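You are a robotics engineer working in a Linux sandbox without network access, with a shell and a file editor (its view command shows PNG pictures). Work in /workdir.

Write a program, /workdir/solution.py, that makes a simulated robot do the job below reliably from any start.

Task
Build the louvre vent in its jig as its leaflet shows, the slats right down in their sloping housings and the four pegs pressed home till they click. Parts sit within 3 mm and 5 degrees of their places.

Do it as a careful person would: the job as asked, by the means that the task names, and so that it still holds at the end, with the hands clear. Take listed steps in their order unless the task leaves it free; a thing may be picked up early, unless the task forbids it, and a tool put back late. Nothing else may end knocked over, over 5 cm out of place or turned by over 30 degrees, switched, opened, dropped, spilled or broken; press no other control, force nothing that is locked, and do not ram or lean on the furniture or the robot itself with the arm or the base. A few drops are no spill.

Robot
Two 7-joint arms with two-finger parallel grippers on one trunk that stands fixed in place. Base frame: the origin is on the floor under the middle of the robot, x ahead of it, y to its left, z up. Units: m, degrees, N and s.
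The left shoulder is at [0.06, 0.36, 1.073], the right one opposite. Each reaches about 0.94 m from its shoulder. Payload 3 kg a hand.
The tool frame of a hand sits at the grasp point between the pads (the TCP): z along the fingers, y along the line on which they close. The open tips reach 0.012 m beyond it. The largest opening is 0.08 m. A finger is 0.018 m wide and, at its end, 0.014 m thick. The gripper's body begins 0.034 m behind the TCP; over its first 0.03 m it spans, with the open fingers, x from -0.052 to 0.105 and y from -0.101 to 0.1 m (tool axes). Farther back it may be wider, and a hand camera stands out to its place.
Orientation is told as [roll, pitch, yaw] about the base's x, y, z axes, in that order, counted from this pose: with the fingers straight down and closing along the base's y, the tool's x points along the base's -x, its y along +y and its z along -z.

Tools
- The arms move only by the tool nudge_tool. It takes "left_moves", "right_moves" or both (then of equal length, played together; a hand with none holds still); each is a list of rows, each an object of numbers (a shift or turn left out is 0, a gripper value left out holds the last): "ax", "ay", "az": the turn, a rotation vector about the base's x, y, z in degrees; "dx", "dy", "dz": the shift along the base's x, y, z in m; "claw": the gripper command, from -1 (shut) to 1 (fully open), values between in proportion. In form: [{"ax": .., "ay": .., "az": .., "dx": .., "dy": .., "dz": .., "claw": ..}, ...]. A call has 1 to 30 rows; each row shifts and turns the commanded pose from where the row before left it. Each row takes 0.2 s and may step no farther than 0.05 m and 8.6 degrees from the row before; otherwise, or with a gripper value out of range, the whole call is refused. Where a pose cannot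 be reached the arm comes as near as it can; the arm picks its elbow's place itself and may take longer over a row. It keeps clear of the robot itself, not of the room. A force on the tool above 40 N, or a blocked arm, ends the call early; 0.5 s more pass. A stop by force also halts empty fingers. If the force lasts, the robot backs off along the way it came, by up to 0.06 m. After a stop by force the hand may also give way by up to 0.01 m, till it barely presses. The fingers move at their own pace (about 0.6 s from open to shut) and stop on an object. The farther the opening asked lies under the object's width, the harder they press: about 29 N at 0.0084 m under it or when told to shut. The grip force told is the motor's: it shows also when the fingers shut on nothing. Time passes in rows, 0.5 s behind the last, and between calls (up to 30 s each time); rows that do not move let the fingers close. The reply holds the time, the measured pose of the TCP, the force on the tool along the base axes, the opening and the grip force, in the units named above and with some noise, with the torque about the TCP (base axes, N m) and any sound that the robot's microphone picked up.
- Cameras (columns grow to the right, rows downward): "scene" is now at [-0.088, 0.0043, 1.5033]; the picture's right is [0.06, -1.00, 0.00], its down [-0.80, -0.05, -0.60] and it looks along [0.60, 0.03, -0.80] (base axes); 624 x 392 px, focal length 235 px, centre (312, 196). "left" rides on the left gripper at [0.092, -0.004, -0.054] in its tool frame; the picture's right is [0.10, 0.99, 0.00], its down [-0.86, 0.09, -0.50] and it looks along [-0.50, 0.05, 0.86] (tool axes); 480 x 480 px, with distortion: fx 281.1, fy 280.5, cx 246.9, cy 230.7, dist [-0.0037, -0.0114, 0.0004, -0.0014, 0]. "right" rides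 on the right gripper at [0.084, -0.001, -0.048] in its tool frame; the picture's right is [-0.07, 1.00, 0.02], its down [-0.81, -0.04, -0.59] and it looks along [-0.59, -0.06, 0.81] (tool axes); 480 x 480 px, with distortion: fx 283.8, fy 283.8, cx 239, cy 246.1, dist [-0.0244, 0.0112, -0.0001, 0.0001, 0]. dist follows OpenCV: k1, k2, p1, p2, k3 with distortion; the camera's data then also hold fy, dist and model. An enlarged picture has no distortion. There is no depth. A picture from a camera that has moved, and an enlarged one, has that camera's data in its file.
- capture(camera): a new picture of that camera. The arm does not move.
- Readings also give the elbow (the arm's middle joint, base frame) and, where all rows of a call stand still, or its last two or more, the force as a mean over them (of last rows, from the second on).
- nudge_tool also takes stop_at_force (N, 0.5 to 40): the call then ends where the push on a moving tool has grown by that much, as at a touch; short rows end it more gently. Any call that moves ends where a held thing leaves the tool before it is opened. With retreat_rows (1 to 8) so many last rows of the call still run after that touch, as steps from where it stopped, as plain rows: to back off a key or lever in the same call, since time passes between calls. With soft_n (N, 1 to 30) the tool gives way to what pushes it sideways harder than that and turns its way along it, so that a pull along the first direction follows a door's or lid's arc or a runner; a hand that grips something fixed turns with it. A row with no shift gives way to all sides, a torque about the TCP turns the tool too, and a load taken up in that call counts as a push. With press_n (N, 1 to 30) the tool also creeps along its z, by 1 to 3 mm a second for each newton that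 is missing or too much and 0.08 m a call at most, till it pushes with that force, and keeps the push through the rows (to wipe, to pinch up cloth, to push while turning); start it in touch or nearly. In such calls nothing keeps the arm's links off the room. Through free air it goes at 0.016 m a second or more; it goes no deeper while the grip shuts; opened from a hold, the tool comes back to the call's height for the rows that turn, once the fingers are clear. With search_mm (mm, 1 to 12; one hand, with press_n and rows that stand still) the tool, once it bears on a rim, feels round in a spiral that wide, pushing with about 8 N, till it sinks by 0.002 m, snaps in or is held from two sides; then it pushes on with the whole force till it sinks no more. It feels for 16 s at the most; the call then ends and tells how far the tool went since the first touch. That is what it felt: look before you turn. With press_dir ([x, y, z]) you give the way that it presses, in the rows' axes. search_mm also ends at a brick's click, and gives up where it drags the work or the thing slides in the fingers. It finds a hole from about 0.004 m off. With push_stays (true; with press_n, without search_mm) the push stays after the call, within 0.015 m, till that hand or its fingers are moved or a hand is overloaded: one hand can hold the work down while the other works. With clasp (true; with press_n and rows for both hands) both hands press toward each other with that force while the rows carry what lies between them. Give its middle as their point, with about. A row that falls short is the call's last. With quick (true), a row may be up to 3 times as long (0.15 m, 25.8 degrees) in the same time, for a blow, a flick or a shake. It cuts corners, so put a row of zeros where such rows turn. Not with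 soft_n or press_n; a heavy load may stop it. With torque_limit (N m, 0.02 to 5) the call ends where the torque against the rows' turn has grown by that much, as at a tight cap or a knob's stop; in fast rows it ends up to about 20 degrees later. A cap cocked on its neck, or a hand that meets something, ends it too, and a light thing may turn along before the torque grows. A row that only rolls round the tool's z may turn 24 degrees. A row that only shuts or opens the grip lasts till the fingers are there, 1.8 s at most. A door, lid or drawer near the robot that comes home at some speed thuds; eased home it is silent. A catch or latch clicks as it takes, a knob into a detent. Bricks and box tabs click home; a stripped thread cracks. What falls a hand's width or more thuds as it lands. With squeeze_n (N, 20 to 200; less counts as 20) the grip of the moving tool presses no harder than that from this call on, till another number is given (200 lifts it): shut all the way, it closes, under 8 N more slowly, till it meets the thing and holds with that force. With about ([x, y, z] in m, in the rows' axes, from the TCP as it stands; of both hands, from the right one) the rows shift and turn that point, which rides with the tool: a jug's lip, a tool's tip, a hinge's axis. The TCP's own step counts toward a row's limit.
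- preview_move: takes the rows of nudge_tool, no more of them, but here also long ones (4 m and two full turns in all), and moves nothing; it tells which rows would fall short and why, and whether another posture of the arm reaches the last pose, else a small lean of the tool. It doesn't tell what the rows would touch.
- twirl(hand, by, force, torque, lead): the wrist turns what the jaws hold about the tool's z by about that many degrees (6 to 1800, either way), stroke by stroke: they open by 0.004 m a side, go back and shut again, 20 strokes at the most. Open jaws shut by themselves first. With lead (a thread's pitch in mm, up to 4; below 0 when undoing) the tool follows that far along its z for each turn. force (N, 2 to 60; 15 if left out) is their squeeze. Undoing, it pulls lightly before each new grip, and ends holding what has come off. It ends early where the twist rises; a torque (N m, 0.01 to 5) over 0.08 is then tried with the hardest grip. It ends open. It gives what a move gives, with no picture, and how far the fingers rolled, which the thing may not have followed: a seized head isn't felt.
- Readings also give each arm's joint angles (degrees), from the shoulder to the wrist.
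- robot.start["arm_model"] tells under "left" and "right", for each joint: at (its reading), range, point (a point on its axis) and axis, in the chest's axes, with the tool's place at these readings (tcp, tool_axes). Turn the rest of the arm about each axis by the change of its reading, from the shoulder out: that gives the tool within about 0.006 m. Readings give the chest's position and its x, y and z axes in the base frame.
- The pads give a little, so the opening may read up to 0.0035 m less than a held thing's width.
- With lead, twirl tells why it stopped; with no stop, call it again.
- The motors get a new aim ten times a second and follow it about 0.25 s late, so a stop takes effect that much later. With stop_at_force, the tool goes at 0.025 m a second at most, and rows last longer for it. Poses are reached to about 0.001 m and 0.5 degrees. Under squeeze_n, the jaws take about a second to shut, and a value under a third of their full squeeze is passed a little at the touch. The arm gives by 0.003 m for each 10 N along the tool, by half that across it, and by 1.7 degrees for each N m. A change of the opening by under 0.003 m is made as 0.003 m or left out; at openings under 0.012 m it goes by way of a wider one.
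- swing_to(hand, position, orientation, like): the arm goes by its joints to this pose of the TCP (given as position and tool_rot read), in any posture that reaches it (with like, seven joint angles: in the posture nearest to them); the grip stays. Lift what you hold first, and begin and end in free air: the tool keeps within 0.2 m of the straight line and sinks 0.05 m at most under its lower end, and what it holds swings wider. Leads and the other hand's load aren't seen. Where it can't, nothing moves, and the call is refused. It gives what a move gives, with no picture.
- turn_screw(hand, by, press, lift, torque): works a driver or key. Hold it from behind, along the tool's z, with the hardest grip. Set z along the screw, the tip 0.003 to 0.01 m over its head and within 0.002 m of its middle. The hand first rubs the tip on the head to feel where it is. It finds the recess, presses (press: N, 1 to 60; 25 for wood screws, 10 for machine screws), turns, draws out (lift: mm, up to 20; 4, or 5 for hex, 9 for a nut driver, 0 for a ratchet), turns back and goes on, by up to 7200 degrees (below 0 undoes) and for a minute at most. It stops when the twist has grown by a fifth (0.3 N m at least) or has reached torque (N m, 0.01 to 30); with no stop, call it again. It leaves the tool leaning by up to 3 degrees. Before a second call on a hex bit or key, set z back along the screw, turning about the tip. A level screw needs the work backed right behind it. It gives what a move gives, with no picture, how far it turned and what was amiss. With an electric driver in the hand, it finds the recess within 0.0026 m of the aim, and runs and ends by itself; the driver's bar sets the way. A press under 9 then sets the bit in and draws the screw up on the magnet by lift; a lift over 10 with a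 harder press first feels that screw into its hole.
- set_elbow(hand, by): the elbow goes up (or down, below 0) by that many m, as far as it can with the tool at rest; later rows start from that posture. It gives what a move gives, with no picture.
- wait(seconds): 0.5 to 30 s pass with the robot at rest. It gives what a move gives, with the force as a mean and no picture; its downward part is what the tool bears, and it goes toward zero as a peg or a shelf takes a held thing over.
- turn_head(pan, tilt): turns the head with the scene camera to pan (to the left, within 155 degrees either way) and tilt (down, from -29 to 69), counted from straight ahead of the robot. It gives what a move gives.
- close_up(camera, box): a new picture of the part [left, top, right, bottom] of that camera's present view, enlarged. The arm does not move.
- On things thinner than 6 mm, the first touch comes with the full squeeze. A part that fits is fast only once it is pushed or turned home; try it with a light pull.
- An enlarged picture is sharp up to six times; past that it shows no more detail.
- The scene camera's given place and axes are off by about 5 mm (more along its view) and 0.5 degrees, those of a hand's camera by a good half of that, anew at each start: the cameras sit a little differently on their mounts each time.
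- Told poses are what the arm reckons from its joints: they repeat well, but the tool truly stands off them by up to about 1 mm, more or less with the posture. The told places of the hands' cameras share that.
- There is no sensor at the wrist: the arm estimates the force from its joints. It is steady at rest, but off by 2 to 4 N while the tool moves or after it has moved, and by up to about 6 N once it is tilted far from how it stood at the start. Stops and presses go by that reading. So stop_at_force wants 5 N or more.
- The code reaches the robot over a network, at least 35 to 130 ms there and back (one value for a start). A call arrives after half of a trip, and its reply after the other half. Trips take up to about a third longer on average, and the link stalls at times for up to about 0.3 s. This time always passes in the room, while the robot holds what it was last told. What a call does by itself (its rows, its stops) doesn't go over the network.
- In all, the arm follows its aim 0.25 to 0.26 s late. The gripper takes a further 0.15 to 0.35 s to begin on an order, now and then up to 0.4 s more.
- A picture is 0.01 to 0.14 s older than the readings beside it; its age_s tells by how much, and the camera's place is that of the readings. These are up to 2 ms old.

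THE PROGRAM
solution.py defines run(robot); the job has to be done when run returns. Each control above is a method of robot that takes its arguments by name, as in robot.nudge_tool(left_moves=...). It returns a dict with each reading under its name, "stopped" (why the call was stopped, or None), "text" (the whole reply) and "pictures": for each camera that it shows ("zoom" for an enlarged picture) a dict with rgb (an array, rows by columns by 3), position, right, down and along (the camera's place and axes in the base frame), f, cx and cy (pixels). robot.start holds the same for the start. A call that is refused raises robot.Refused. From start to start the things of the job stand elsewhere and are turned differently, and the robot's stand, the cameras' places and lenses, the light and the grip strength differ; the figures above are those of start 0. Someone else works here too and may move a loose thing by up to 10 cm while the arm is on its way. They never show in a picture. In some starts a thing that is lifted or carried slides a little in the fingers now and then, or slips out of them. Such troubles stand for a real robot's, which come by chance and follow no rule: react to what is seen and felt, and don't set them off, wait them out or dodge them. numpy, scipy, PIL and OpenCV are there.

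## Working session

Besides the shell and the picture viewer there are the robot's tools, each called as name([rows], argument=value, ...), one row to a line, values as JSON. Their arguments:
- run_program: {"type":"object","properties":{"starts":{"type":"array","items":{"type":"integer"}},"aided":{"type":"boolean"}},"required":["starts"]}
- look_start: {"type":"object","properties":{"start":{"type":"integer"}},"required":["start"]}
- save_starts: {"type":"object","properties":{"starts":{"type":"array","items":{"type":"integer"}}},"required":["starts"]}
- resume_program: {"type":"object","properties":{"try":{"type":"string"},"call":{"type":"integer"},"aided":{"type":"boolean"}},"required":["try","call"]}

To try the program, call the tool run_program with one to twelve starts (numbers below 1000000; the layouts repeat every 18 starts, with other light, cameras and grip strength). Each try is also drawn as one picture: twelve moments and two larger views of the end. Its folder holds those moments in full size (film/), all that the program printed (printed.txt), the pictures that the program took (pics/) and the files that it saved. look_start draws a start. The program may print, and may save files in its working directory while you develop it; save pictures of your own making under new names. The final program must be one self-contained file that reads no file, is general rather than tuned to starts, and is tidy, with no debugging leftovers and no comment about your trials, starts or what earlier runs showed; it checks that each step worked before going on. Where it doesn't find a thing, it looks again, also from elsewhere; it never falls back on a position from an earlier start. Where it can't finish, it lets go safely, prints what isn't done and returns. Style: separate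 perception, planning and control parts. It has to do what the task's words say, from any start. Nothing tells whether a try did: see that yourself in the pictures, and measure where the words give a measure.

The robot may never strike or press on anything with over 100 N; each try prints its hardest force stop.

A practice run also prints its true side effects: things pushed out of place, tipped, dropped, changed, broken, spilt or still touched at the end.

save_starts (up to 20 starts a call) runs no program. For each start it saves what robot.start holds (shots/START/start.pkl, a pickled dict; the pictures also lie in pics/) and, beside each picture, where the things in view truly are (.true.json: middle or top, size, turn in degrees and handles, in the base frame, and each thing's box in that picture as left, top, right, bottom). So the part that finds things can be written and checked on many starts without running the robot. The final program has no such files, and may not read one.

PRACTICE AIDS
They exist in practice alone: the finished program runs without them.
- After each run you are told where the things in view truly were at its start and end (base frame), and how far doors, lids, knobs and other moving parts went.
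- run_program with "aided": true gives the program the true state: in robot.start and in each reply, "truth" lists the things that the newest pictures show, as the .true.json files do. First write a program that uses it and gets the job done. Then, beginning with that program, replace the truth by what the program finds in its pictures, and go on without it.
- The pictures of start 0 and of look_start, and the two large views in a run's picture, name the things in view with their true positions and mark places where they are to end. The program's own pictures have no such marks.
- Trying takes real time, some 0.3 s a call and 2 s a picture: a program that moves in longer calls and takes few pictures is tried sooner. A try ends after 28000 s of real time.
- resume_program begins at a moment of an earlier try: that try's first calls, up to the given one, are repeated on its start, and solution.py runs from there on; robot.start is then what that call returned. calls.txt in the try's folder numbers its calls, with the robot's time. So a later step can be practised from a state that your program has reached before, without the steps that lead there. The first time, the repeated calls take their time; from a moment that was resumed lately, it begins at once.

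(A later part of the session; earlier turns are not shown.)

```bash
cd /workdir && cat dev/src/e_planning.py
```

```text
@dataclass(eq=False)
class Grip:
    """The tool's pose in a part's frame. Only a firm grip will do for bringing the part into its seat."""
    pose: np.ndarray
    width: float
    cost: float = 0.0
    firm: bool = True
    askew: 'Grip' = None        # how the fingers come down, if the part isn't square to them till they shut

    @property
    def approach(self):
        return self.askew or self

    def centred(self, held):
        """A part's pose in the tool frame, once the pads have squared it up between them."""
        closing, middle = (held @ self.pose)[:3, 1], (held @ self.pose)[:3, 3]
        return twist(np.r_[0, 0, 0, np.cross(closing, Y)]) @ shift(-Y * middle[1]) @ held


@dataclass(eq=False)
class Landing:
    """Where a part is let go: in a seat, `rise` short of its end, or on a free spot of the bench."""
    pose: np.ndarray
    way: np.ndarray
    cost: float = 0.0
    rise: float = 0.0
    seat: Seat = None
    exit: np.ndarray = None     # how the hand gets clear before it rises, where a finger is under the part

    @property
    def hover(self):
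        """How far before the end of its way the part is first held."""
        return max(self.seat.depth + 25 * MM, 50 * MM) if self.seat else HOVER


@dataclass(eq=False)
class Move:
    """One part taken from where it is to a landing, with the arm's postures over both places."""
    cost: float
    arm: 'Arm'
    thing: Thing
    grip: Grip
    landing: Landing
    over_part: np.ndarray
    over_landing: np.ndarray


HOVER = 0.07            # over a part, for the last look at it
PRESS_HOVER = 0.045     # before a part that is to be pressed home
EASE = 4.5 * MM         # the least opening over a part's width
WIDE = 0.08
PITCHES = (-16, 0, 12, 20, 28, 38)


def cheapest(moves):
    return min(filter(None, moves), key=lambda move: move.cost, default=None)


def downward(closing, pitch):
    """A tool that points down and closes along this line; a pitch above zero lifts its camera."""
    x = unit(np.cross(closing, -Z))
    return frame(np.column_stack([x, closing, np.cross(x, closing)])) @ turn(Y, pitch)


def low_point(tool):
    """The middle of that part of the fingertips which comes nearest to the bench, in the tool frame."""
    return np.array([-9 * MM * np.clip(2 * tool[2, 0], -1, 1), 0, TIP])


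def grips_at(thing, closing, spot, lowest, width, pitches, cost, firm, skew=None, span=None):
    """Grips over a spot with the fingertips at height `lowest`. Turned by `skew`, the fingers straddle `span`."""
    grips, upward = [], Z - closing * closing[2]
    for flip, pitch in itertools.product((1, -1), pitches):
        square = downward(closing * flip, pitch)
        tool = square if skew is None else skew @ square
        under = np.abs(tool[2, :3]) @ (9 * MM, width / 2, TIP - 3 * MM)
        pads = inverse(thing.pose) @ shift(spot + upward * (lowest + under - spot[2]) / upward[2])
        held, first = (pads @ turned @ shift(-3 * MM * Z) for turned in (square, tool))
        lean = (pitch / (90 if thing.shape.name == 'peg' and firm else 35)) ** 2
        grips.append(Grip(held, width, cost + lean, firm, None if skew is None else Grip(first, span)))
    return grips


def pinch(peg, tool, spot):
    """The grip of fingers that come down to the bench astride a lying peg, turned like `tool`; None if they'd miss.

    As they shut they turn the peg square to them, unless they have it between its ends.
    """
    u, axis, middle = peg.shape.unit, peg.pose[:3, 2], peg.pose[:3, 3]
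    surface, spine = apply(peg.pose, peg.shape.points), middle + np.outer(np.arange(-24, 25, 2) * u, axis)
    pose, span = shift(spot) @ tool @ shift(-low_point(tool)), 14 * u
    for _ in range(2):
        under = np.abs(tool[2, :3]) @ (9 * MM, (span + EASE) / 2 + 14 * MM, TIP)
        pose[2, 3] = middle[2] - 5.9 * u + 0.6 * MM + under
        x, y, z = apply(inverse(pose), surface).T
        between = y[(np.abs(x) < 10.5 * MM) & (z < TIP + MM)]
        if not len(between):
            return None
        pose, span = pose @ shift(Y * (between.min() + between.max()) / 2), np.ptp(between)
    x, _, z = apply(inverse(pose), spine).T
    gripped = np.flatnonzero((np.abs(x) < 8 * MM) & (z < TIP - MM))
    if len(gripped) < 3:
        return None
    skew = np.degrees(np.arcsin(np.clip(axis @ tool[:3, 1], -1, 1)))
    approach = Grip(inverse(peg.pose) @ pose, np.ceil(span / (2 * MM)) * 2 * MM)
    if len(gripped) == len(spine):
        return Grip(approach.pose, 50 * u, 1 + ((90 - abs(skew)) / 10) ** 2, False, approach)
    if abs(skew) > 62 or (abs(skew) > 35 and gripped[0] == 0):
        return None
    pivot = spine[gripped].mean(0)
    square = shift(pivot) @ turn(unit(np.cross(axis, tool[:3, 1])), skew) @ shift(-pivot) @ pose
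    width = (14 if gripped[-1] > 17 else 8) * u
    return Grip(inverse(peg.pose) @ square, width, (skew / 28) ** 2 + 6 / len(gripped), False, approach)


def peg_grips(peg, effort):
    """A peg is taken by its head; where it lies cramped or far out, with any pinch that gets it."""
    u, axes, middle = peg.shape.unit, peg.pose[:3, :3].T, peg.pose[:3, 3]
    head = middle + axes[2] * 17.5 * u
    if abs(axes[2, 2]) > 0.7:
        top, width = (head, 14 * u) if axes[2, 2] > 0 else (2 * middle - head, 8 * u)
        for degrees in range(0, 180, 15):
            yield from grips_at(peg, turn(Z, degrees)[:3, 1] @ axes, top, top[2] - 5 * u, width, (-20, 0, 20, 40), 0, True)
        return
    across, lowest = unit(np.cross(axes[2], Z)), head[2] - 7.6 * u + 1.3 * MM
    for over in (0, 4):
        yield from grips_at(peg, across, head + axes[2] * over * MM, lowest, 14 * u, (-15, 0, 15, 30, 42), over / 4, True)
    turns = ([()], [range(0, 360, 15), PITCHES, (-6, 0, 6)],
             [range(0, 360, 5), (-8, 4, 12, 16, 20, 24, 28, 33, 38, 45), (-10, -5, 0, 5, 10)])[effort]
    for yaw, pitch, roll in itertools.product(*turns):
        tool = turn(Z, yaw) @ turn(np.cross(across, Z), roll) @ downward(across, pitch)
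        spots = [axes[2] * place * u for place in (22, 16, 6, -4, -12, -18)]
        if 75 <= yaw % 180 <= 105:
            spots = [across * aside * MM for aside in (-6, -3, 0, 3, 6)]
        for grip in filter(None, (pinch(peg, tool, middle + spot) for spot in spots)):
            grip.cost += (pitch / 45) ** 2 + abs(roll) / 10
            yield grip


def bar_grips(bar, effort):
    """A stile, rail or slat is taken by its sides; where it stands cramped, also with the hand leaning over."""
    shape, axes, middle = bar.shape, bar.pose[:3, :3].T, bar.pose[:3, 3]
    along, half = axes[shape.half.argmax()], shape.half.max()
    thick = np.abs(axes[:, 2]) @ shape.half - abs(along[2]) * half
    places = [(k * 11 * shape.unit, abs(k) <= 4) for k in range(-5, 6)]
    if 'stile' not in shape.name or bar.fallen:
        places += [(end * (half + over * MM), False) for end in (1, -1) for over in (-6, 0, 4)]
    ways = [(depth, 0, 0.4 * rank) for rank, depth in enumerate({'slat': (15, 11), 'rail': (18, 10)}.get(shape.name, [20]))]
    ways += [(10, roll, 1.5 + abs(roll) / 6) for roll in (-13, -7, 7, 13, -19, -3, 3, 19)[:4 * effort]]
    for axis in np.flatnonzero((np.abs(axes[:, 2]) < 0.7) & (shape.half < 0.03)):
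        for (offset, firm), (depth, roll, cost) in itertools.product(places, ways):
            spot, width = middle + along * offset, 2 * shape.half[axis]
            if abs(offset) > half - 0.01 and axis == 2:
                spot, width = spot + axes[2] * shape.solid.poses[0, 2, 3], 2 * shape.solid.halves[0, 2]
            yield from grips_at(bar, axes[axis], spot, spot[2] + max(thick - depth * MM, 1.3 * MM - thick), width,
                                (-24, -12, 0, 12, 24, 36), cost + (offset / 0.05) ** 2, firm,
                                turn(along, roll), width + abs(roll) / 5 * MM)


def grips_for(thing, effort=0):
    """Ways to take a part as it lies; with an effort of 1 or 2, more and more awkward ones as well."""
    return list((peg_grips if thing.shape.name == 'peg' else bar_grips)(thing, effort))


def touches_for(thing, direction, hand, level):
    """Ways to set the shut fingertips just behind a part, to push it this way; a peg can be hooked by its head, too."""
    across, targets = np.cross(Z, direction), [(thing.solid, thing.pose[:3, 3], level + 1.3 * MM, -2 * MM, 0)]
    if thing.shape.name == 'peg' and thing.pose[:3, 2] @ direction > 0.8:
        targets.append((thing.solid[:1], thing.solid.poses[0, :3, 3], level + 10.8 * thing.shape.unit, 2 * MM, 2))
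    for solid, middle, height, leeway, extra in targets:
        tools, costs = [], []
        for degrees, pitch, aside in itertools.product(range(0, 360, 15), PITCHES, np.linspace(-1, 1, 7)):
            tool = turn(Z, degrees) @ downward(across, pitch)
            breadth = np.abs(across @ tool[:3, :2]) @ (9 * MM - abs(pitch) / 6 * MM, 14 * MM)
            spot = middle - direction * (thing.shape.half.max() + 0.03) + across * aside * (breadth + leeway)
            tools.append(shift(spot) @ tool @ shift(-low_point(tool)))
            tools[-1][2, 3] = height + np.abs(tool[2, :3]) @ (9 * MM, 0, TIP)
            costs.append(extra + (pitch / 40) ** 2 + 2 * aside ** 2 + 2 * abs(np.sin(np.radians(2 * degrees))))
        tools = np.array(tools)
        for _ in range(6):
            gaps = hand.gaps(tools, solid)
            tools[:, :3, 3] += np.outer(gaps - 2 * MM, direction)
        for tool, cost, gap in zip(tools, costs, gaps):
            if 0 < gap < 5 * MM:
                yield Grip(inverse(thing.pose) @ tool, 0.0, cost, False)


def landings_in(seat, jig):
    """Ways to leave a part in its seat. Where the hand has no room, the part goes the last of the way by itself."""
    ways = {'slat': [(0, rise) for rise in (3, 8, 13, 18, 23)], 'peg': [(0, 18), (0, 24)],
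            'rail': [(0, 0), (0, 5), (0, 9), (0, 13), (0, 16), (1.5, 16), (3, 16), (4, 17), (6, 17)]}
    landings = []
    for lean, rise in ways.get(seat.shape.name, [(0, 0)]):
        pivot = seat.pose[:3, 3] + (Z * 20 - seat.open_side * 11) * seat.shape.unit
        leaning = shift(pivot) @ turn(np.cross(seat.open_side, Z), lean) @ shift(-pivot)
        pose = jig @ leaning @ shift(seat.way * rise * seat.shape.unit) @ seat.pose
        landings += [Landing(pose @ twin, jig[:3, :3] @ seat.way, rise / 25 + (lean / 3.3) ** 2,
                             rise * seat.shape.unit, seat)
                     for twin in seat.twins()]
    return landings


class Planner:
    """Chooses arms, grips, postures and paths. It moves nothing."""

    def __init__(self, bench, arms):
        self.bench, self.arms = bench, arms

    def other(self, arm):
        return self.arms[1 - self.arms.index(arm)]

    def tall(self, arm):
        """What the arm's links can meet: the tall things, and the other arm in its parking place."""
        other = self.other(arm)
        poses, centres, radii = other.kinematics.forward(other.parking)
        links = Boxes(shifted(np.eye(4), centres[0]), np.outer(radii, (0.85, 0.85, 0.85)))
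        return self.bench.tall() + links + Boxes(poses[0] @ shift((0.03, 0, -0.06)), (0.09, 0.1, 0.075))

    def link_gaps(self, arm, joints, tall):
        _, centres, radii = arm.kinematics.forward(joints)
        over_floor = centres[..., 2] - self.bench.jig.pose[2, 3] + 0.12
        laden = BENCH.moved(shift(Z * 0.05) @ self.bench.jig.pose)
        return (np.minimum((tall + laden).distance_to(centres), over_floor) - radii).min(1)

    def postures(self, arm, poses, like=None):
        """The best posture for each tool pose, and its cost (infinite where there is none)."""
        costs, best = np.full(len(poses), np.inf), np.zeros((len(poses), 7))
        index, joints = arm.kinematics.solutions(poses, 5 if len(poses) > 5 else 1.5)
        strain = arm.kinematics.strain(joints) + (0 if like is None else (((joints - like) / 25) ** 2).sum(1))
        order = np.lexsort((strain, index))
        index, joints, strain, tall = index[order], joints[order], strain[order], self.tall(arm)
        rank = np.arange(len(index)) - np.searchsorted(index, index)
        for batch in (rank == 0, (rank % 2 == 1) & (rank < 40)):
            tried = np.flatnonzero(batch & (strain < costs[index]) & ((strain < 9) | (like is not None)))
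            gaps = self.link_gaps(arm, joints[tried], tall)
            total = strain[tried] + np.where(gaps > 0.008, 2 * np.maximum(0, 1 - gaps / 0.05) ** 2, np.inf)
            np.minimum.at(costs, index[tried], total)
            winners = tried[total == costs[index[tried]]]
            best[index[winners]] = joints[winners]
        return costs, best

    def hand_gaps(self, hand, poses, way, obstacles):
        """The hand's least gap to the obstacles as it comes to each pose against `way`; below zero it can't."""
        lowest = (hand.corners().reshape(-1, 3) @ poses[:, 2, :3].T).min(0) + poses[:, 2, 3]
        jig = self.bench.jig.pose
        gaps = np.where(lowest > jig[2, 3] - 2 * MM, 6 * MM, -1.0)
        beyond = (inverse(jig) @ poses)[:, 1, 3] < FRONT
        if beyond.any():
            gaps[beyond] = np.maximum(gaps[beyond], hand.gaps(poses[beyond], BENCH.moved(jig), 0.012) - 6 * MM)
        for back in (0, 0.012, 0.026, 0.045, 0.07):
            free = np.flatnonzero(gaps > -MM)
            if len(free):
                moved = shift(way * back) @ poses[free]
                gaps[free] = np.minimum(gaps[free], hand.gaps(moved, obstacles, 6 * MM))
        return gaps + MM

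    def access(self, arm, poses, openings, way, obstacles):
        """The cost of bringing the hand to each pose, and the posture there."""
        costs, joints = np.full(len(poses), np.inf), np.zeros((len(poses), 7))
        gaps, openings = np.zeros(len(poses)), np.broadcast_to(openings, len(poses))
        for opening in np.unique(openings):
            same = openings == opening
            gaps[same] = self.hand_gaps(arm.hand(opening), poses[same], way, obstacles)
        free = gaps > 0
        if free.any():
            costs[free], joints[free] = self.postures(arm, poses[free])
        for miss in arm.misses:
            apart = np.linalg.norm(((poses - miss) * (1, 1, 1, 40))[:, :3], axis=(1, 2))
            costs += 3 * np.maximum(0, 1 - apart)
        return costs + 4 * (1 - gaps / (7 * MM)) ** 2, joints

    def grip_costs(self, arm, grips, places, way, obstacles):
        """`access` for every place of a part (rows) with every grip (columns)."""
        poses = (np.reshape(places, (-1, 1, 4, 4)) @ np.reshape([g.pose for g in grips], (-1, 4, 4))).reshape(-1, 4, 4)
        openings = np.tile([g.width + EASE for g in grips], len(places))
        costs, joints = self.access(arm, poses, openings, way, obstacles.near(places[0][:3, 3], 0.24))
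        return costs.reshape(len(places), len(grips)), joints.reshape(len(places), len(grips), 7)

    def backed_off(self, arm, joints, vector):
        """The nearest posture with the tool shifted, or None."""
        costs, found = self.postures(arm, shift(vector) @ arm.kinematics.forward(joints)[0], joints)
< truncated lines 282-338 >
...alg.norm(spots - spots[best], axis=1) < 0.05] = -np.inf
        return groups

    def move_to_right(self, thing, obstacles):
        """A move that gives a fallen bar a quarter turn: held by one end, it is set down over the bench's edge."""
        shape, jig = thing.shape, self.bench.jig.pose
        length = shape.half.argmax()
        rests = shape.odd_rests[:2] if thing.pose[2, 2] < -0.7 else shape.rests[-1:]
        if shape.name == 'slat':
            rests = rests + [rests[0] @ turn(X, 180)]
        places = [(x, FRONT + shape.half[length] - overhang, (k + (length == 0) / 2) * np.pi)
                  for x in np.arange(-0.26, 0.2, 0.04) for overhang in (0.038, 0.05) for k in (0, 1)]
        poses = np.concatenate([jig @ planar(np.array(places)) @ rest for rest in rests])
        landings = [Landing(pose, Z, 0.02 / gap, exit=jig[:3, 1] * -0.05)
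                    for pose, gap in zip(poses, shape.solid.gaps(poses, obstacles)) if gap > 6 * MM]
        grips = [grip for grip in grips_for(thing) if abs(grip.pose[length, 3]) > 0.8 * shape.half[length]]
        takings = self.takings_with(grips, thing, obstacles, len(grips))
        return self.best_move(thing, takings, landings, obstacles) if landings else None

    def move_for_new_grip(self, thing, takings, seat, obstacles):
        """The cheapest move to a free spot from which the part can then be brought into the seat; or None."""
        groups, landings = self.free_spots(thing, obstacles), landings_in(seat, self.bench.jig.pose)
        if not groups or not takings:
            return None
        onward = []
        for arm in self.arms:
            grips = [grip for grip in grips_for(Thing(thing.shape, groups[0][0])) if arm.can_guide(thing.shape, grip)]
            costs, _ = self.grip_costs(arm, grips, [landing.pose for landing in landings], landings[0].way, obstacles)
            costs = (costs + [[landing.cost] for landing in landings]).min(0) + [g.cost for g in grips]
            chosen = np.argsort(costs)[:8]
            onward.append((arm, [grips[i] for i in chosen], costs[chosen]))
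        takings, moves = [(arm, *(column[:16] for column in rest)) for arm, *rest in takings], []
        for poses in groups:
            later = np.min([(self.grip_costs(arm, chosen, poses, Z, obstacles)[0] + costs).min(1)
                            for arm, chosen, costs in onward], axis=0)
            move = self.best_move(thing, takings, [Landing(pose, Z, cost) for pose, cost in zip(poses, later)], obstacles)
            moves += [move] if move else []
            if len(moves) == 4:
                break
        return cheapest(moves)

    def is_clear(self, seat, without):
        """Whether no loose part lies in the way into the seat."""
        path = self.bench.jig.pose @ shifted(seat.pose, np.outer(np.arange(6) * 0.01, seat.way))
        loose = sum((thing.solid for thing in self.bench.loose if thing not in without), Boxes())
        return seat.shape.solid.gaps(path, loose).min() > 3.5 * MM

    def move_toward(self, seats, ignored=()):
        """The best next move for one of the seats, as if the ignored things weren't there; or None."""
        moves, tried = [], []
        for thing in self.bench.loose:
            fitting = [seat for seat in seats if seat.shape is thing.shape and self.is_clear(seat, [thing, *ignored])]
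            if fitting and thing not in ignored:
                obstacles = self.bench.obstacles([thing, *ignored])
                if thing.fallen:
                    moves.append(self.move_to_right(thing, obstacles))
                    continue
                takings = self.takings(thing, obstacles)
                tried.append((thing, takings, fitting[0], obstacles))
                moves.append(self.best_move(thing, takings, landings_in(fitting[0], self.bench.jig.pose), obstacles))
        if not any(move and move.cost < 7 for move in moves):
            moves += [self.move_for_new_grip(*case) for case in tried]
        return cheapest(moves)

    def move_on(self, move, held, seat=None):
        """A move for a part as it is held now: into the seat or, without one, to a free spot; or None."""
        takings = [(move.arm, [Grip(inverse(held), move.grip.width)], np.zeros(1), move.arm.joints[None])]
        if not seat:
            return self.move_aside(move.thing, takings)
        return self.best_move(move.thing, takings, landings_in(seat, self.bench.jig.pose), self.bench.obstacles())

    def move_aside(self, thing, takings=None):
        """The cheapest move of a part to a free spot; or None."""
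        obstacles = self.bench.obstacles([thing])
        takings = self.takings(thing, obstacles) if takings is None else takings
        moves = [self.best_move(thing, takings, [Landing(pose, Z) for pose in poses], obstacles)
                 for poses in self.free_spots(thing, obstacles)[:6]]
        return cheapest(moves)

    def hardship(self, thing, obstacles):
        """What it costs to take a part or, if it can't be taken, a figure that grows with its distance."""
        away = min(np.linalg.norm(thing.pose[:3, 3] - arm.kinematics.shoulder) for arm in self.arms)
        return min((costs[0] for _, _, costs, _ in self.takings(thing, obstacles, 1)), default=20 + 200 * away)

    def sweep(self, thing):
        """A move without a grip: the fingertips push the part along the bench to a better place. Or None."""
        obstacles, level, options = self.bench.obstacles([thing]), self.bench.jig.pose[2, 3], []
        along, worthwhile = thing.pose[:3, thing.shape.half.argmax()], self.hardship(thing, obstacles) - 3
        for degrees in range(0, 360, 30 if thing.shape.name == 'peg' else 180) if abs(along[2]) < 0.3 else ():
            direction = unit(apply(turn(Z, degrees), along) * (1, 1, 0))
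            path = shifted(thing.pose, np.outer(np.arange(7) * 0.012, direction))
            gaps = thing.shape.core.gaps(shift(Z * 3 * MM) @ path, obstacles)
            free = (gaps > min(gaps[0] - 4 * MM, 0)) & self.bench.bears(thing.shape, path, 0.03)
            path, pushes = path[:1 + np.cumprod(free[1:]).sum()], {}
            for arm in self.arms if len(path) > 2 else ():
                touches = list(touches_for(thing, direction, arm.hand(0.0), level))
                costs, joints = self.grip_costs(arm, touches, path, Z, obstacles)
                costs = np.maximum.accumulate(costs) + [touch.cost + 3 * (1 - abs(direction @ along)) for touch in touches]
                for k, i in enumerate(costs.argmin(1)):
                    over = self.backed_off(arm, joints[0, i], Z * HOVER) if k > 1 and np.isfinite(costs[k, i]) else None
                    if over is not None:
                        push = Move(costs[k, i], arm, thing, touches[i], Landing(path[k], Z), over, over)
                        pushes[k] = cheapest([push, pushes.get(k)])
            for k in sorted(pushes)[::-3]:
                later = self.hardship(Thing(thing.shape, path[k]), obstacles)
                pushes[k].cost += later
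                options += [pushes[k]] if later < worthwhile else []
        return cheapest(options)

    def make_room(self, seats, bound):
        """A move that clears another part off, if the seats can then be served for less than `bound`; or None."""
        wanted = self.bench.parts_for(seats)
        places = [t.pose for t in wanted] + [self.bench.jig.pose @ seat.pose for seat in seats]
        for thing in sorted(self.bench.loose, key=lambda t: min(distance(t.pose, place) for place in places))[:8]:
            then = thing not in wanted and self.move_toward(seats, [thing])
            aside = then and then.cost < bound and (self.move_aside(thing) or self.sweep(thing))
            if aside:
                return aside
        return None

    def next_move(self, seats):
        """A move toward one of the seats or, where there is no good one, a move that makes way for it; or None."""
        move = self.move_toward(seats)
        if not move:
            wanted = self.bench.parts_for(seats)
            return (self.make_room(seats, np.inf) or cheapest(self.move_aside(t) for t in wanted if t.fallen)
                    or cheapest(map(self.sweep, wanted)))
        if move.cost > 10 and move.thing.shape.name != 'peg':
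            return self.make_room(seats, move.cost - 3) or move
        return cheapest([move, move.cost > 12 and self.sweep(move.thing)])

    def opening_for(self, arm, pose, width, way, obstacles):
        """The widest useful opening for which the fingers have room at this pose."""
        gaps = {extra: self.hand_gaps(arm.hand(width + extra), pose[None], way, obstacles)[0]
                for extra in (14 * MM, 10 * MM, 7 * MM, EASE)}
        return width + next(extra for extra, gap in gaps.items() if gap >= min(gaps[EASE], 3 * MM) - 0.1 * MM)

    def pressing(self, seat):
        """Where shut fingertips press a part home: (arm, tool pose when it is home, posture before the press)."""
        home, way = self.bench.jig.pose @ seat.pose, self.bench.jig.pose[:3, :3] @ seat.way
        top = home @ shift(Z * seat.shape.half[2]) @ turn(X, 180)
        leans = [(0, X)] + [(degrees, axis) for degrees in (-12, 12) for axis in (X, Y)]
        cases = list(itertools.product(range(0, 360, 15 if seat.shape.name == 'peg' else 90), leans))
        poses = np.array([top @ turn(Z, about) @ turn(axis, lean) @ shift(-Z * TIP) for about, (lean, axis) in cases])
        options = []
        for arm in self.arms:
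            costs, joints = self.access(arm, poses, 0.0, way, self.bench.obstacles([seat.thing]))
            costs += [abs(lean) / 6 + (0 if arm.at_work else 2) + arm.handicap for _, (lean, _) in cases]
            options += [(costs[i], arm, poses[i], joints[i]) for i in np.argsort(costs)[:4] if np.isfinite(costs[i])]
        for _, arm, pose, joints in sorted(options, key=lambda option: option[0]):
            before = self.backed_off(arm, joints, way * PRESS_HOVER)
            if before is not None:
                return arm, pose, before
        raise Setback(f'no hand can press the {seat.name}')

    def viewpoint(self, arm, target, reach, headings=range(0, 360, 30), pitches=(0, 15, 30), without=()):
        """The easiest posture that aims the hand's camera at a point from `reach` away: (cost, posture)."""
        poses = []
        for degrees, pitch in itertools.product(headings, pitches):
            tool = downward((self.bench.jig.pose @ turn(Z, degrees))[:3, 1], pitch)
            poses.append(shift(target - apply(tool @ arm.camera, Z * reach)) @ tool)
        costs, joints = self.access(arm, np.array(poses), WIDE, Z * 0, self.bench.obstacles().grown(0.02))
        cover, lifted = self.bench.cover(without), np.array([target + Z * 2 * MM])
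        costs += [6 * cover.hide(lifted, (pose @ arm.camera)[:3, 3])[0] for pose in poses]
        return costs.min() + arm.handicap, joints[costs.argmin()]

    def parking(self, arm):
        """A posture high up at the arm's own side, out of the head camera's view, with a free way to the work."""
        side, tall = np.sign(arm.kinematics.shoulder[1]), self.bench.tall()
        places = np.array([(x, side * y, 1.24) for y in np.arange(0.08, 0.39, 0.05) for x in (0.4, 0.46, 0.52)])
        costs, joints = self.access(arm, shifted(downward(Y, 0), places), WIDE, Z * 0, tall.grown(0.04))
        _, (at_work,) = self.postures(arm, shifted(downward(Y, 0), [self.bench.jig.pose[:3, 3] + (0, -0.1, 0.2)]))
        costs += [5 * (self.link_gaps(arm, np.linspace(posture, at_work, 15), tall).min() < 0.02) for posture in joints]
        costs -= 12 * np.abs(places[:, 1])
        return joints[costs.argmin()] if np.isfinite(costs.min()) else arm.joints

    def route(self, arm, goal, load):
        """Postures through which the arm can swing to the goal; `load` is the hand and what it holds."""
        top = BENCH.moved(self.bench.jig.pose)
        tall = self.tall(arm)
        obstacles = self.bench.solids() + self.bench.clutter + top + tall

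        def room(joints):
            poses = arm.kinematics.forward(joints)[0]
            gaps = load.gaps(poses, obstacles, 0.012).min(), self.link_gaps(arm, joints, tall).min(initial=0.015)
            return poses[:, :3, 3], np.array(gaps)

        def free(start, end):
            points, gaps = room(np.linspace(start, end, int(np.abs(end - start).max() / 1.5) + 2))
            stray = np.linalg.norm(points - np.linspace(points[0], points[-1], len(points)), axis=1).max()
            return (gaps >= margins).all() and stray < 0.17 and points[:, 2].min() > points[[0, -1], 2].min() - 0.04

        start = arm.joints
        ends, margins = room(np.array([start, goal]))
        margins -= 2 * MM
        if free(start, goal):
            return [goal]
        halfway = (start + goal) / 2
        bulge = ends.mean(0) - arm.kinematics.forward(halfway)[0][0, :3, 3]
        for up, out in ((0.02, 0), (0.05, 0), (0.03, 0.06), (0.1, 0), (0.08, 0.1), (0.16, 0.04), (0.24, 0.1)):
            away = Z * up - self.bench.jig.pose[:3, 1] * out
            first, last = (self.backed_off(arm, joints, away) for joints in (start, goal))
            middle = self.backed_off(arm, halfway, bulge + away)
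            for stops in ([middle], [first], [last], [first, last], [first, middle, last]):
                path = [start, *stops, goal]
                if all(stop is not None for stop in stops) and all(map(free, path, path[1:])):
                    return path[1:]
        path = random_path(start, goal, arm.kinematics.limits + (8, -8), free)
        if not path:
            arm.handicap += 3
            raise Setback(f'the {arm.side} arm finds no free way')
        return path


def random_path(start, goal, limits, free):
    """Grows trees of free swings from both ends till they meet. Returns the postures after the start, or None."""
    trees, chance = ([[start]], [[goal]]), np.random.default_rng(0)

    def nearest(tree, posture):
        return sorted(tree, key=lambda path: np.linalg.norm((path[-1] - posture) * (3, 3, 3, 3, 2, 2, 1)))

    for attempt in range(3000):
        grown, other = trees[attempt % 2], trees[1 - attempt % 2]
        stop = start + (goal - start) * chance.random(7) + chance.normal(0, 5 + attempt / 100, 7)
        branch = nearest(grown, stop)[0]
        stop = np.clip(stop + (branch[-1] - stop) * chance.choice((0, 0.5, 0.75)), *limits.T)
        if not (free(stop, stop) and free(branch[-1], stop)):
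            continue
        grown.append(branch + [stop])
        ending = next((path for path in nearest(other, stop)[:2] if free(stop, path[-1])), None)
        if ending:
            rest, path = (grown[-1] + ending[::-1])[::-1 if attempt % 2 else 1], []
            while len(rest) > 1:
                rest = rest[next((k for k in range(len(rest) - 1, 1, -1) if free(rest[0], rest[k])), 1):]
                path.append(rest[0])
            return path
    return None
```

```bash
cd /workdir && cat dev/src/f_control.py
```

```text
# ======================================================================================================
# Control
# ======================================================================================================

class Setback(Exception):
    """Something went otherwise than planned. The greater its weight, the less a new try promises."""

    def __init__(self, message, weight=1):
        super().__init__(message)
        self.weight = weight


class Rig:
    """The link to the robot, its newest readings and its head camera."""

    def __init__(self, robot):
        self.robot, self.readings = robot, dict(robot.start)
        self.arms = [Arm(self, side) for side in ('left', 'right')]
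        self.head_mount, self.clicks = np.eye(4), 0

    def call(self, control, **arguments):
        try:
            reply = getattr(self.robot, control)(**arguments)
        except self.robot.Refused as refusal:
            raise Setback(f'{control} was refused: {refusal}') from refusal
        self.readings.update(reply)
        self.clicks += any(sound in reply['text'] for sound in ('click', 'snap'))
        return reply

    def enlarged(self, camera, corner, size):
        box = [int(v) for v in (*corner, *np.add(np.asarray(corner, int), size))]
        return self.call('close_up', camera=camera, box=box)['pictures']['zoom']

    def look(self, points, sharpness):
        """A view of the points from the head, joined from tiles of about this focal length."""
        whole = View(self.robot.start['pictures']['scene'], self.head_mount)
        pixels = np.clip(whole.project(np.reshape(points, (-1, 3))), 0, whole.size)
        tile = (whole.size * min(1.0, whole.f / sharpness)).astype(int)
        counts = np.ceil(np.ptp(pixels, axis=0) / (tile - 2)).astype(int)
        first = (pixels.min(0) + pixels.max(0) - counts * (tile - 2)) / 2
        corners = [np.clip(first + index * (tile - 2), 0, whole.size - tile) for index in np.ndindex(*counts)]
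        return View.joined([self.enlarged('scene', corner, tile) for corner in corners], self.head_mount)


class Arm:
    """One arm with its gripper and its camera."""

    ROW = 0.2

    def __init__(self, rig, side):
        self.rig, self.side = rig, side
        start = rig.readings
        chest = frame(np.transpose(start['chest axes']), start['chest position'])
        self.kinematics = Kinematics(start['arm_model'][side], chest)
        self.lens = View(start['pictures'][side])
        self.bracket, self.mount = inverse(self.pose) @ self.lens.told, np.eye(4)
        self.parking, self.at_work, self.way_out = self.joints, False, Z
        self.handicap = 0.0     # grows where this arm gets stuck, so that the other one is tried
        self.misses = []        # tool poses at which it has failed to get a part

    def reading(self, name):
        return np.array(self.rig.readings[f'{self.side}_{name}'], float)

    @property
    def pose(self):
        axes = Rotation.from_euler('xyz', self.reading('tool_rot'), degrees=True).as_matrix()
        return frame(axes * (-1, 1, -1), self.reading('position'))

    @property
    def camera(self):
        """The camera's pose in the tool frame."""
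        return self.bracket @ self.mount

    @property
    def joints(self):
        return self.reading('joint angles')

    @property
    def gap(self):
        return float(self.reading('finger_gap'))

    def hand(self, opening=None):
        return hand_boxes(self.gap if opening is None else opening, self.camera)

    def fingers(self):
        """The boxes of the hand that stand in its camera's view."""
        return self.hand()[5:-1].grown(MM).moved(self.pose)

    def can_guide(self, shape, grip):
        """Whether the grip will do for seating the part. Of a slat, the camera has to see the nearer end."""
        if shape.name != 'slat' or not grip.firm:
            return grip.firm
        self.lens.pose = grip.pose @ self.camera
        end = shape.half * (np.sign(grip.pose[0, 0]), 0, 1)
        return abs(grip.pose[0, 3]) < 0.55 * shape.half[0] and self.lens.contains(self.lens.project(end), 22)

    def rows(self, rows, **options):
        return self.rig.call('nudge_tool', **{f'{self.side}_moves': rows}, **options)

    def move(self, *goals, speed=0.06, guard=None):
        """Goes straight from pose to pose. Returns False if a touch of `guard` newtons or anything else stopped it."""
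        rows = []
        for start, end in zip((self.pose, *goals), goals):
            count = int(max(distance(start, end) / (speed * self.ROW), angle(start, end) / 4)) + 1
            step = np.r_[end[:3, 3] - start[:3, 3], np.degrees(rotation_between(start, end))] / count
            rows += [dict(zip(('dx', 'dy', 'dz', 'ax', 'ay', 'az'), step.tolist()))] * count
        options = {'stop_at_force': guard} if guard else {}
        return not any(self.rows(rows[i:i + 30], **options)['stopped'] for i in range(0, len(rows), 30))

    def move_by(self, vector, **options):
        return self.move(shift(vector) @ self.pose, **options)

    def swing(self, start, end):
        """Goes by the joints from one posture to another; a stretch that is refused is split, at last done in rows."""
        poses = self.kinematics.forward(np.linspace(start, end, 4))[0]
        turned = Rotation.from_matrix(poses[-1, :3, :3] * (-1, 1, -1)).as_euler('xyz', degrees=True)
        try:
            arrived = not self.rig.call('swing_to', hand=self.side, position=poses[-1, :3, 3].tolist(),
                                        orientation=turned.tolist(), like=end.tolist())['stopped']
        except Setback:
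            if np.abs(end - start).max() > 25:
                self.swing(start, (start + end) / 2)
                return self.swing((start + end) / 2, end)
            arrived = self.move(*poses[1:])
        if not arrived:
            raise Setback(f"the {self.side} arm was stopped on its way: {self.rig.readings['stopped']}")

    def open(self, opening):
        if abs(opening - self.gap) > MM:
            self.rows([{'claw': float(np.clip(opening / 0.04 - 1, -1, 1))}])

    def shut(self):
        self.rows([{'claw': -1.0}, {}])

    def holds(self, grip):
        return (grip.width - 4.5 * MM if grip.firm else 3 * MM) < self.gap < grip.approach.width + 2.5 * MM

    def press(self, force, seconds):
        """Pushes along the fingers."""
        self.rows([{}] * round(seconds / self.ROW), press_n=force)

    def look(self, points=None):
        """A view from the hand, once it has come to rest, enlarged to the points if any are given."""
        self.rig.call('wait', seconds=0.6)
        corner, size = np.zeros(2), self.lens.size.min()
        if points is not None:
            self.lens.pose = self.pose @ self.camera
            pixels = np.clip(self.lens.project(np.reshape(points, (-1, 3))), 0, size)
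            side = int(np.clip(np.ptp(pixels, axis=0).max(), size / 3, size))
            corner, size = np.clip((pixels.min(0) + pixels.max(0) - side) / 2, 0, size - side), side
        return View(self.rig.enlarged(self.side, corner, size), self.mount)
```

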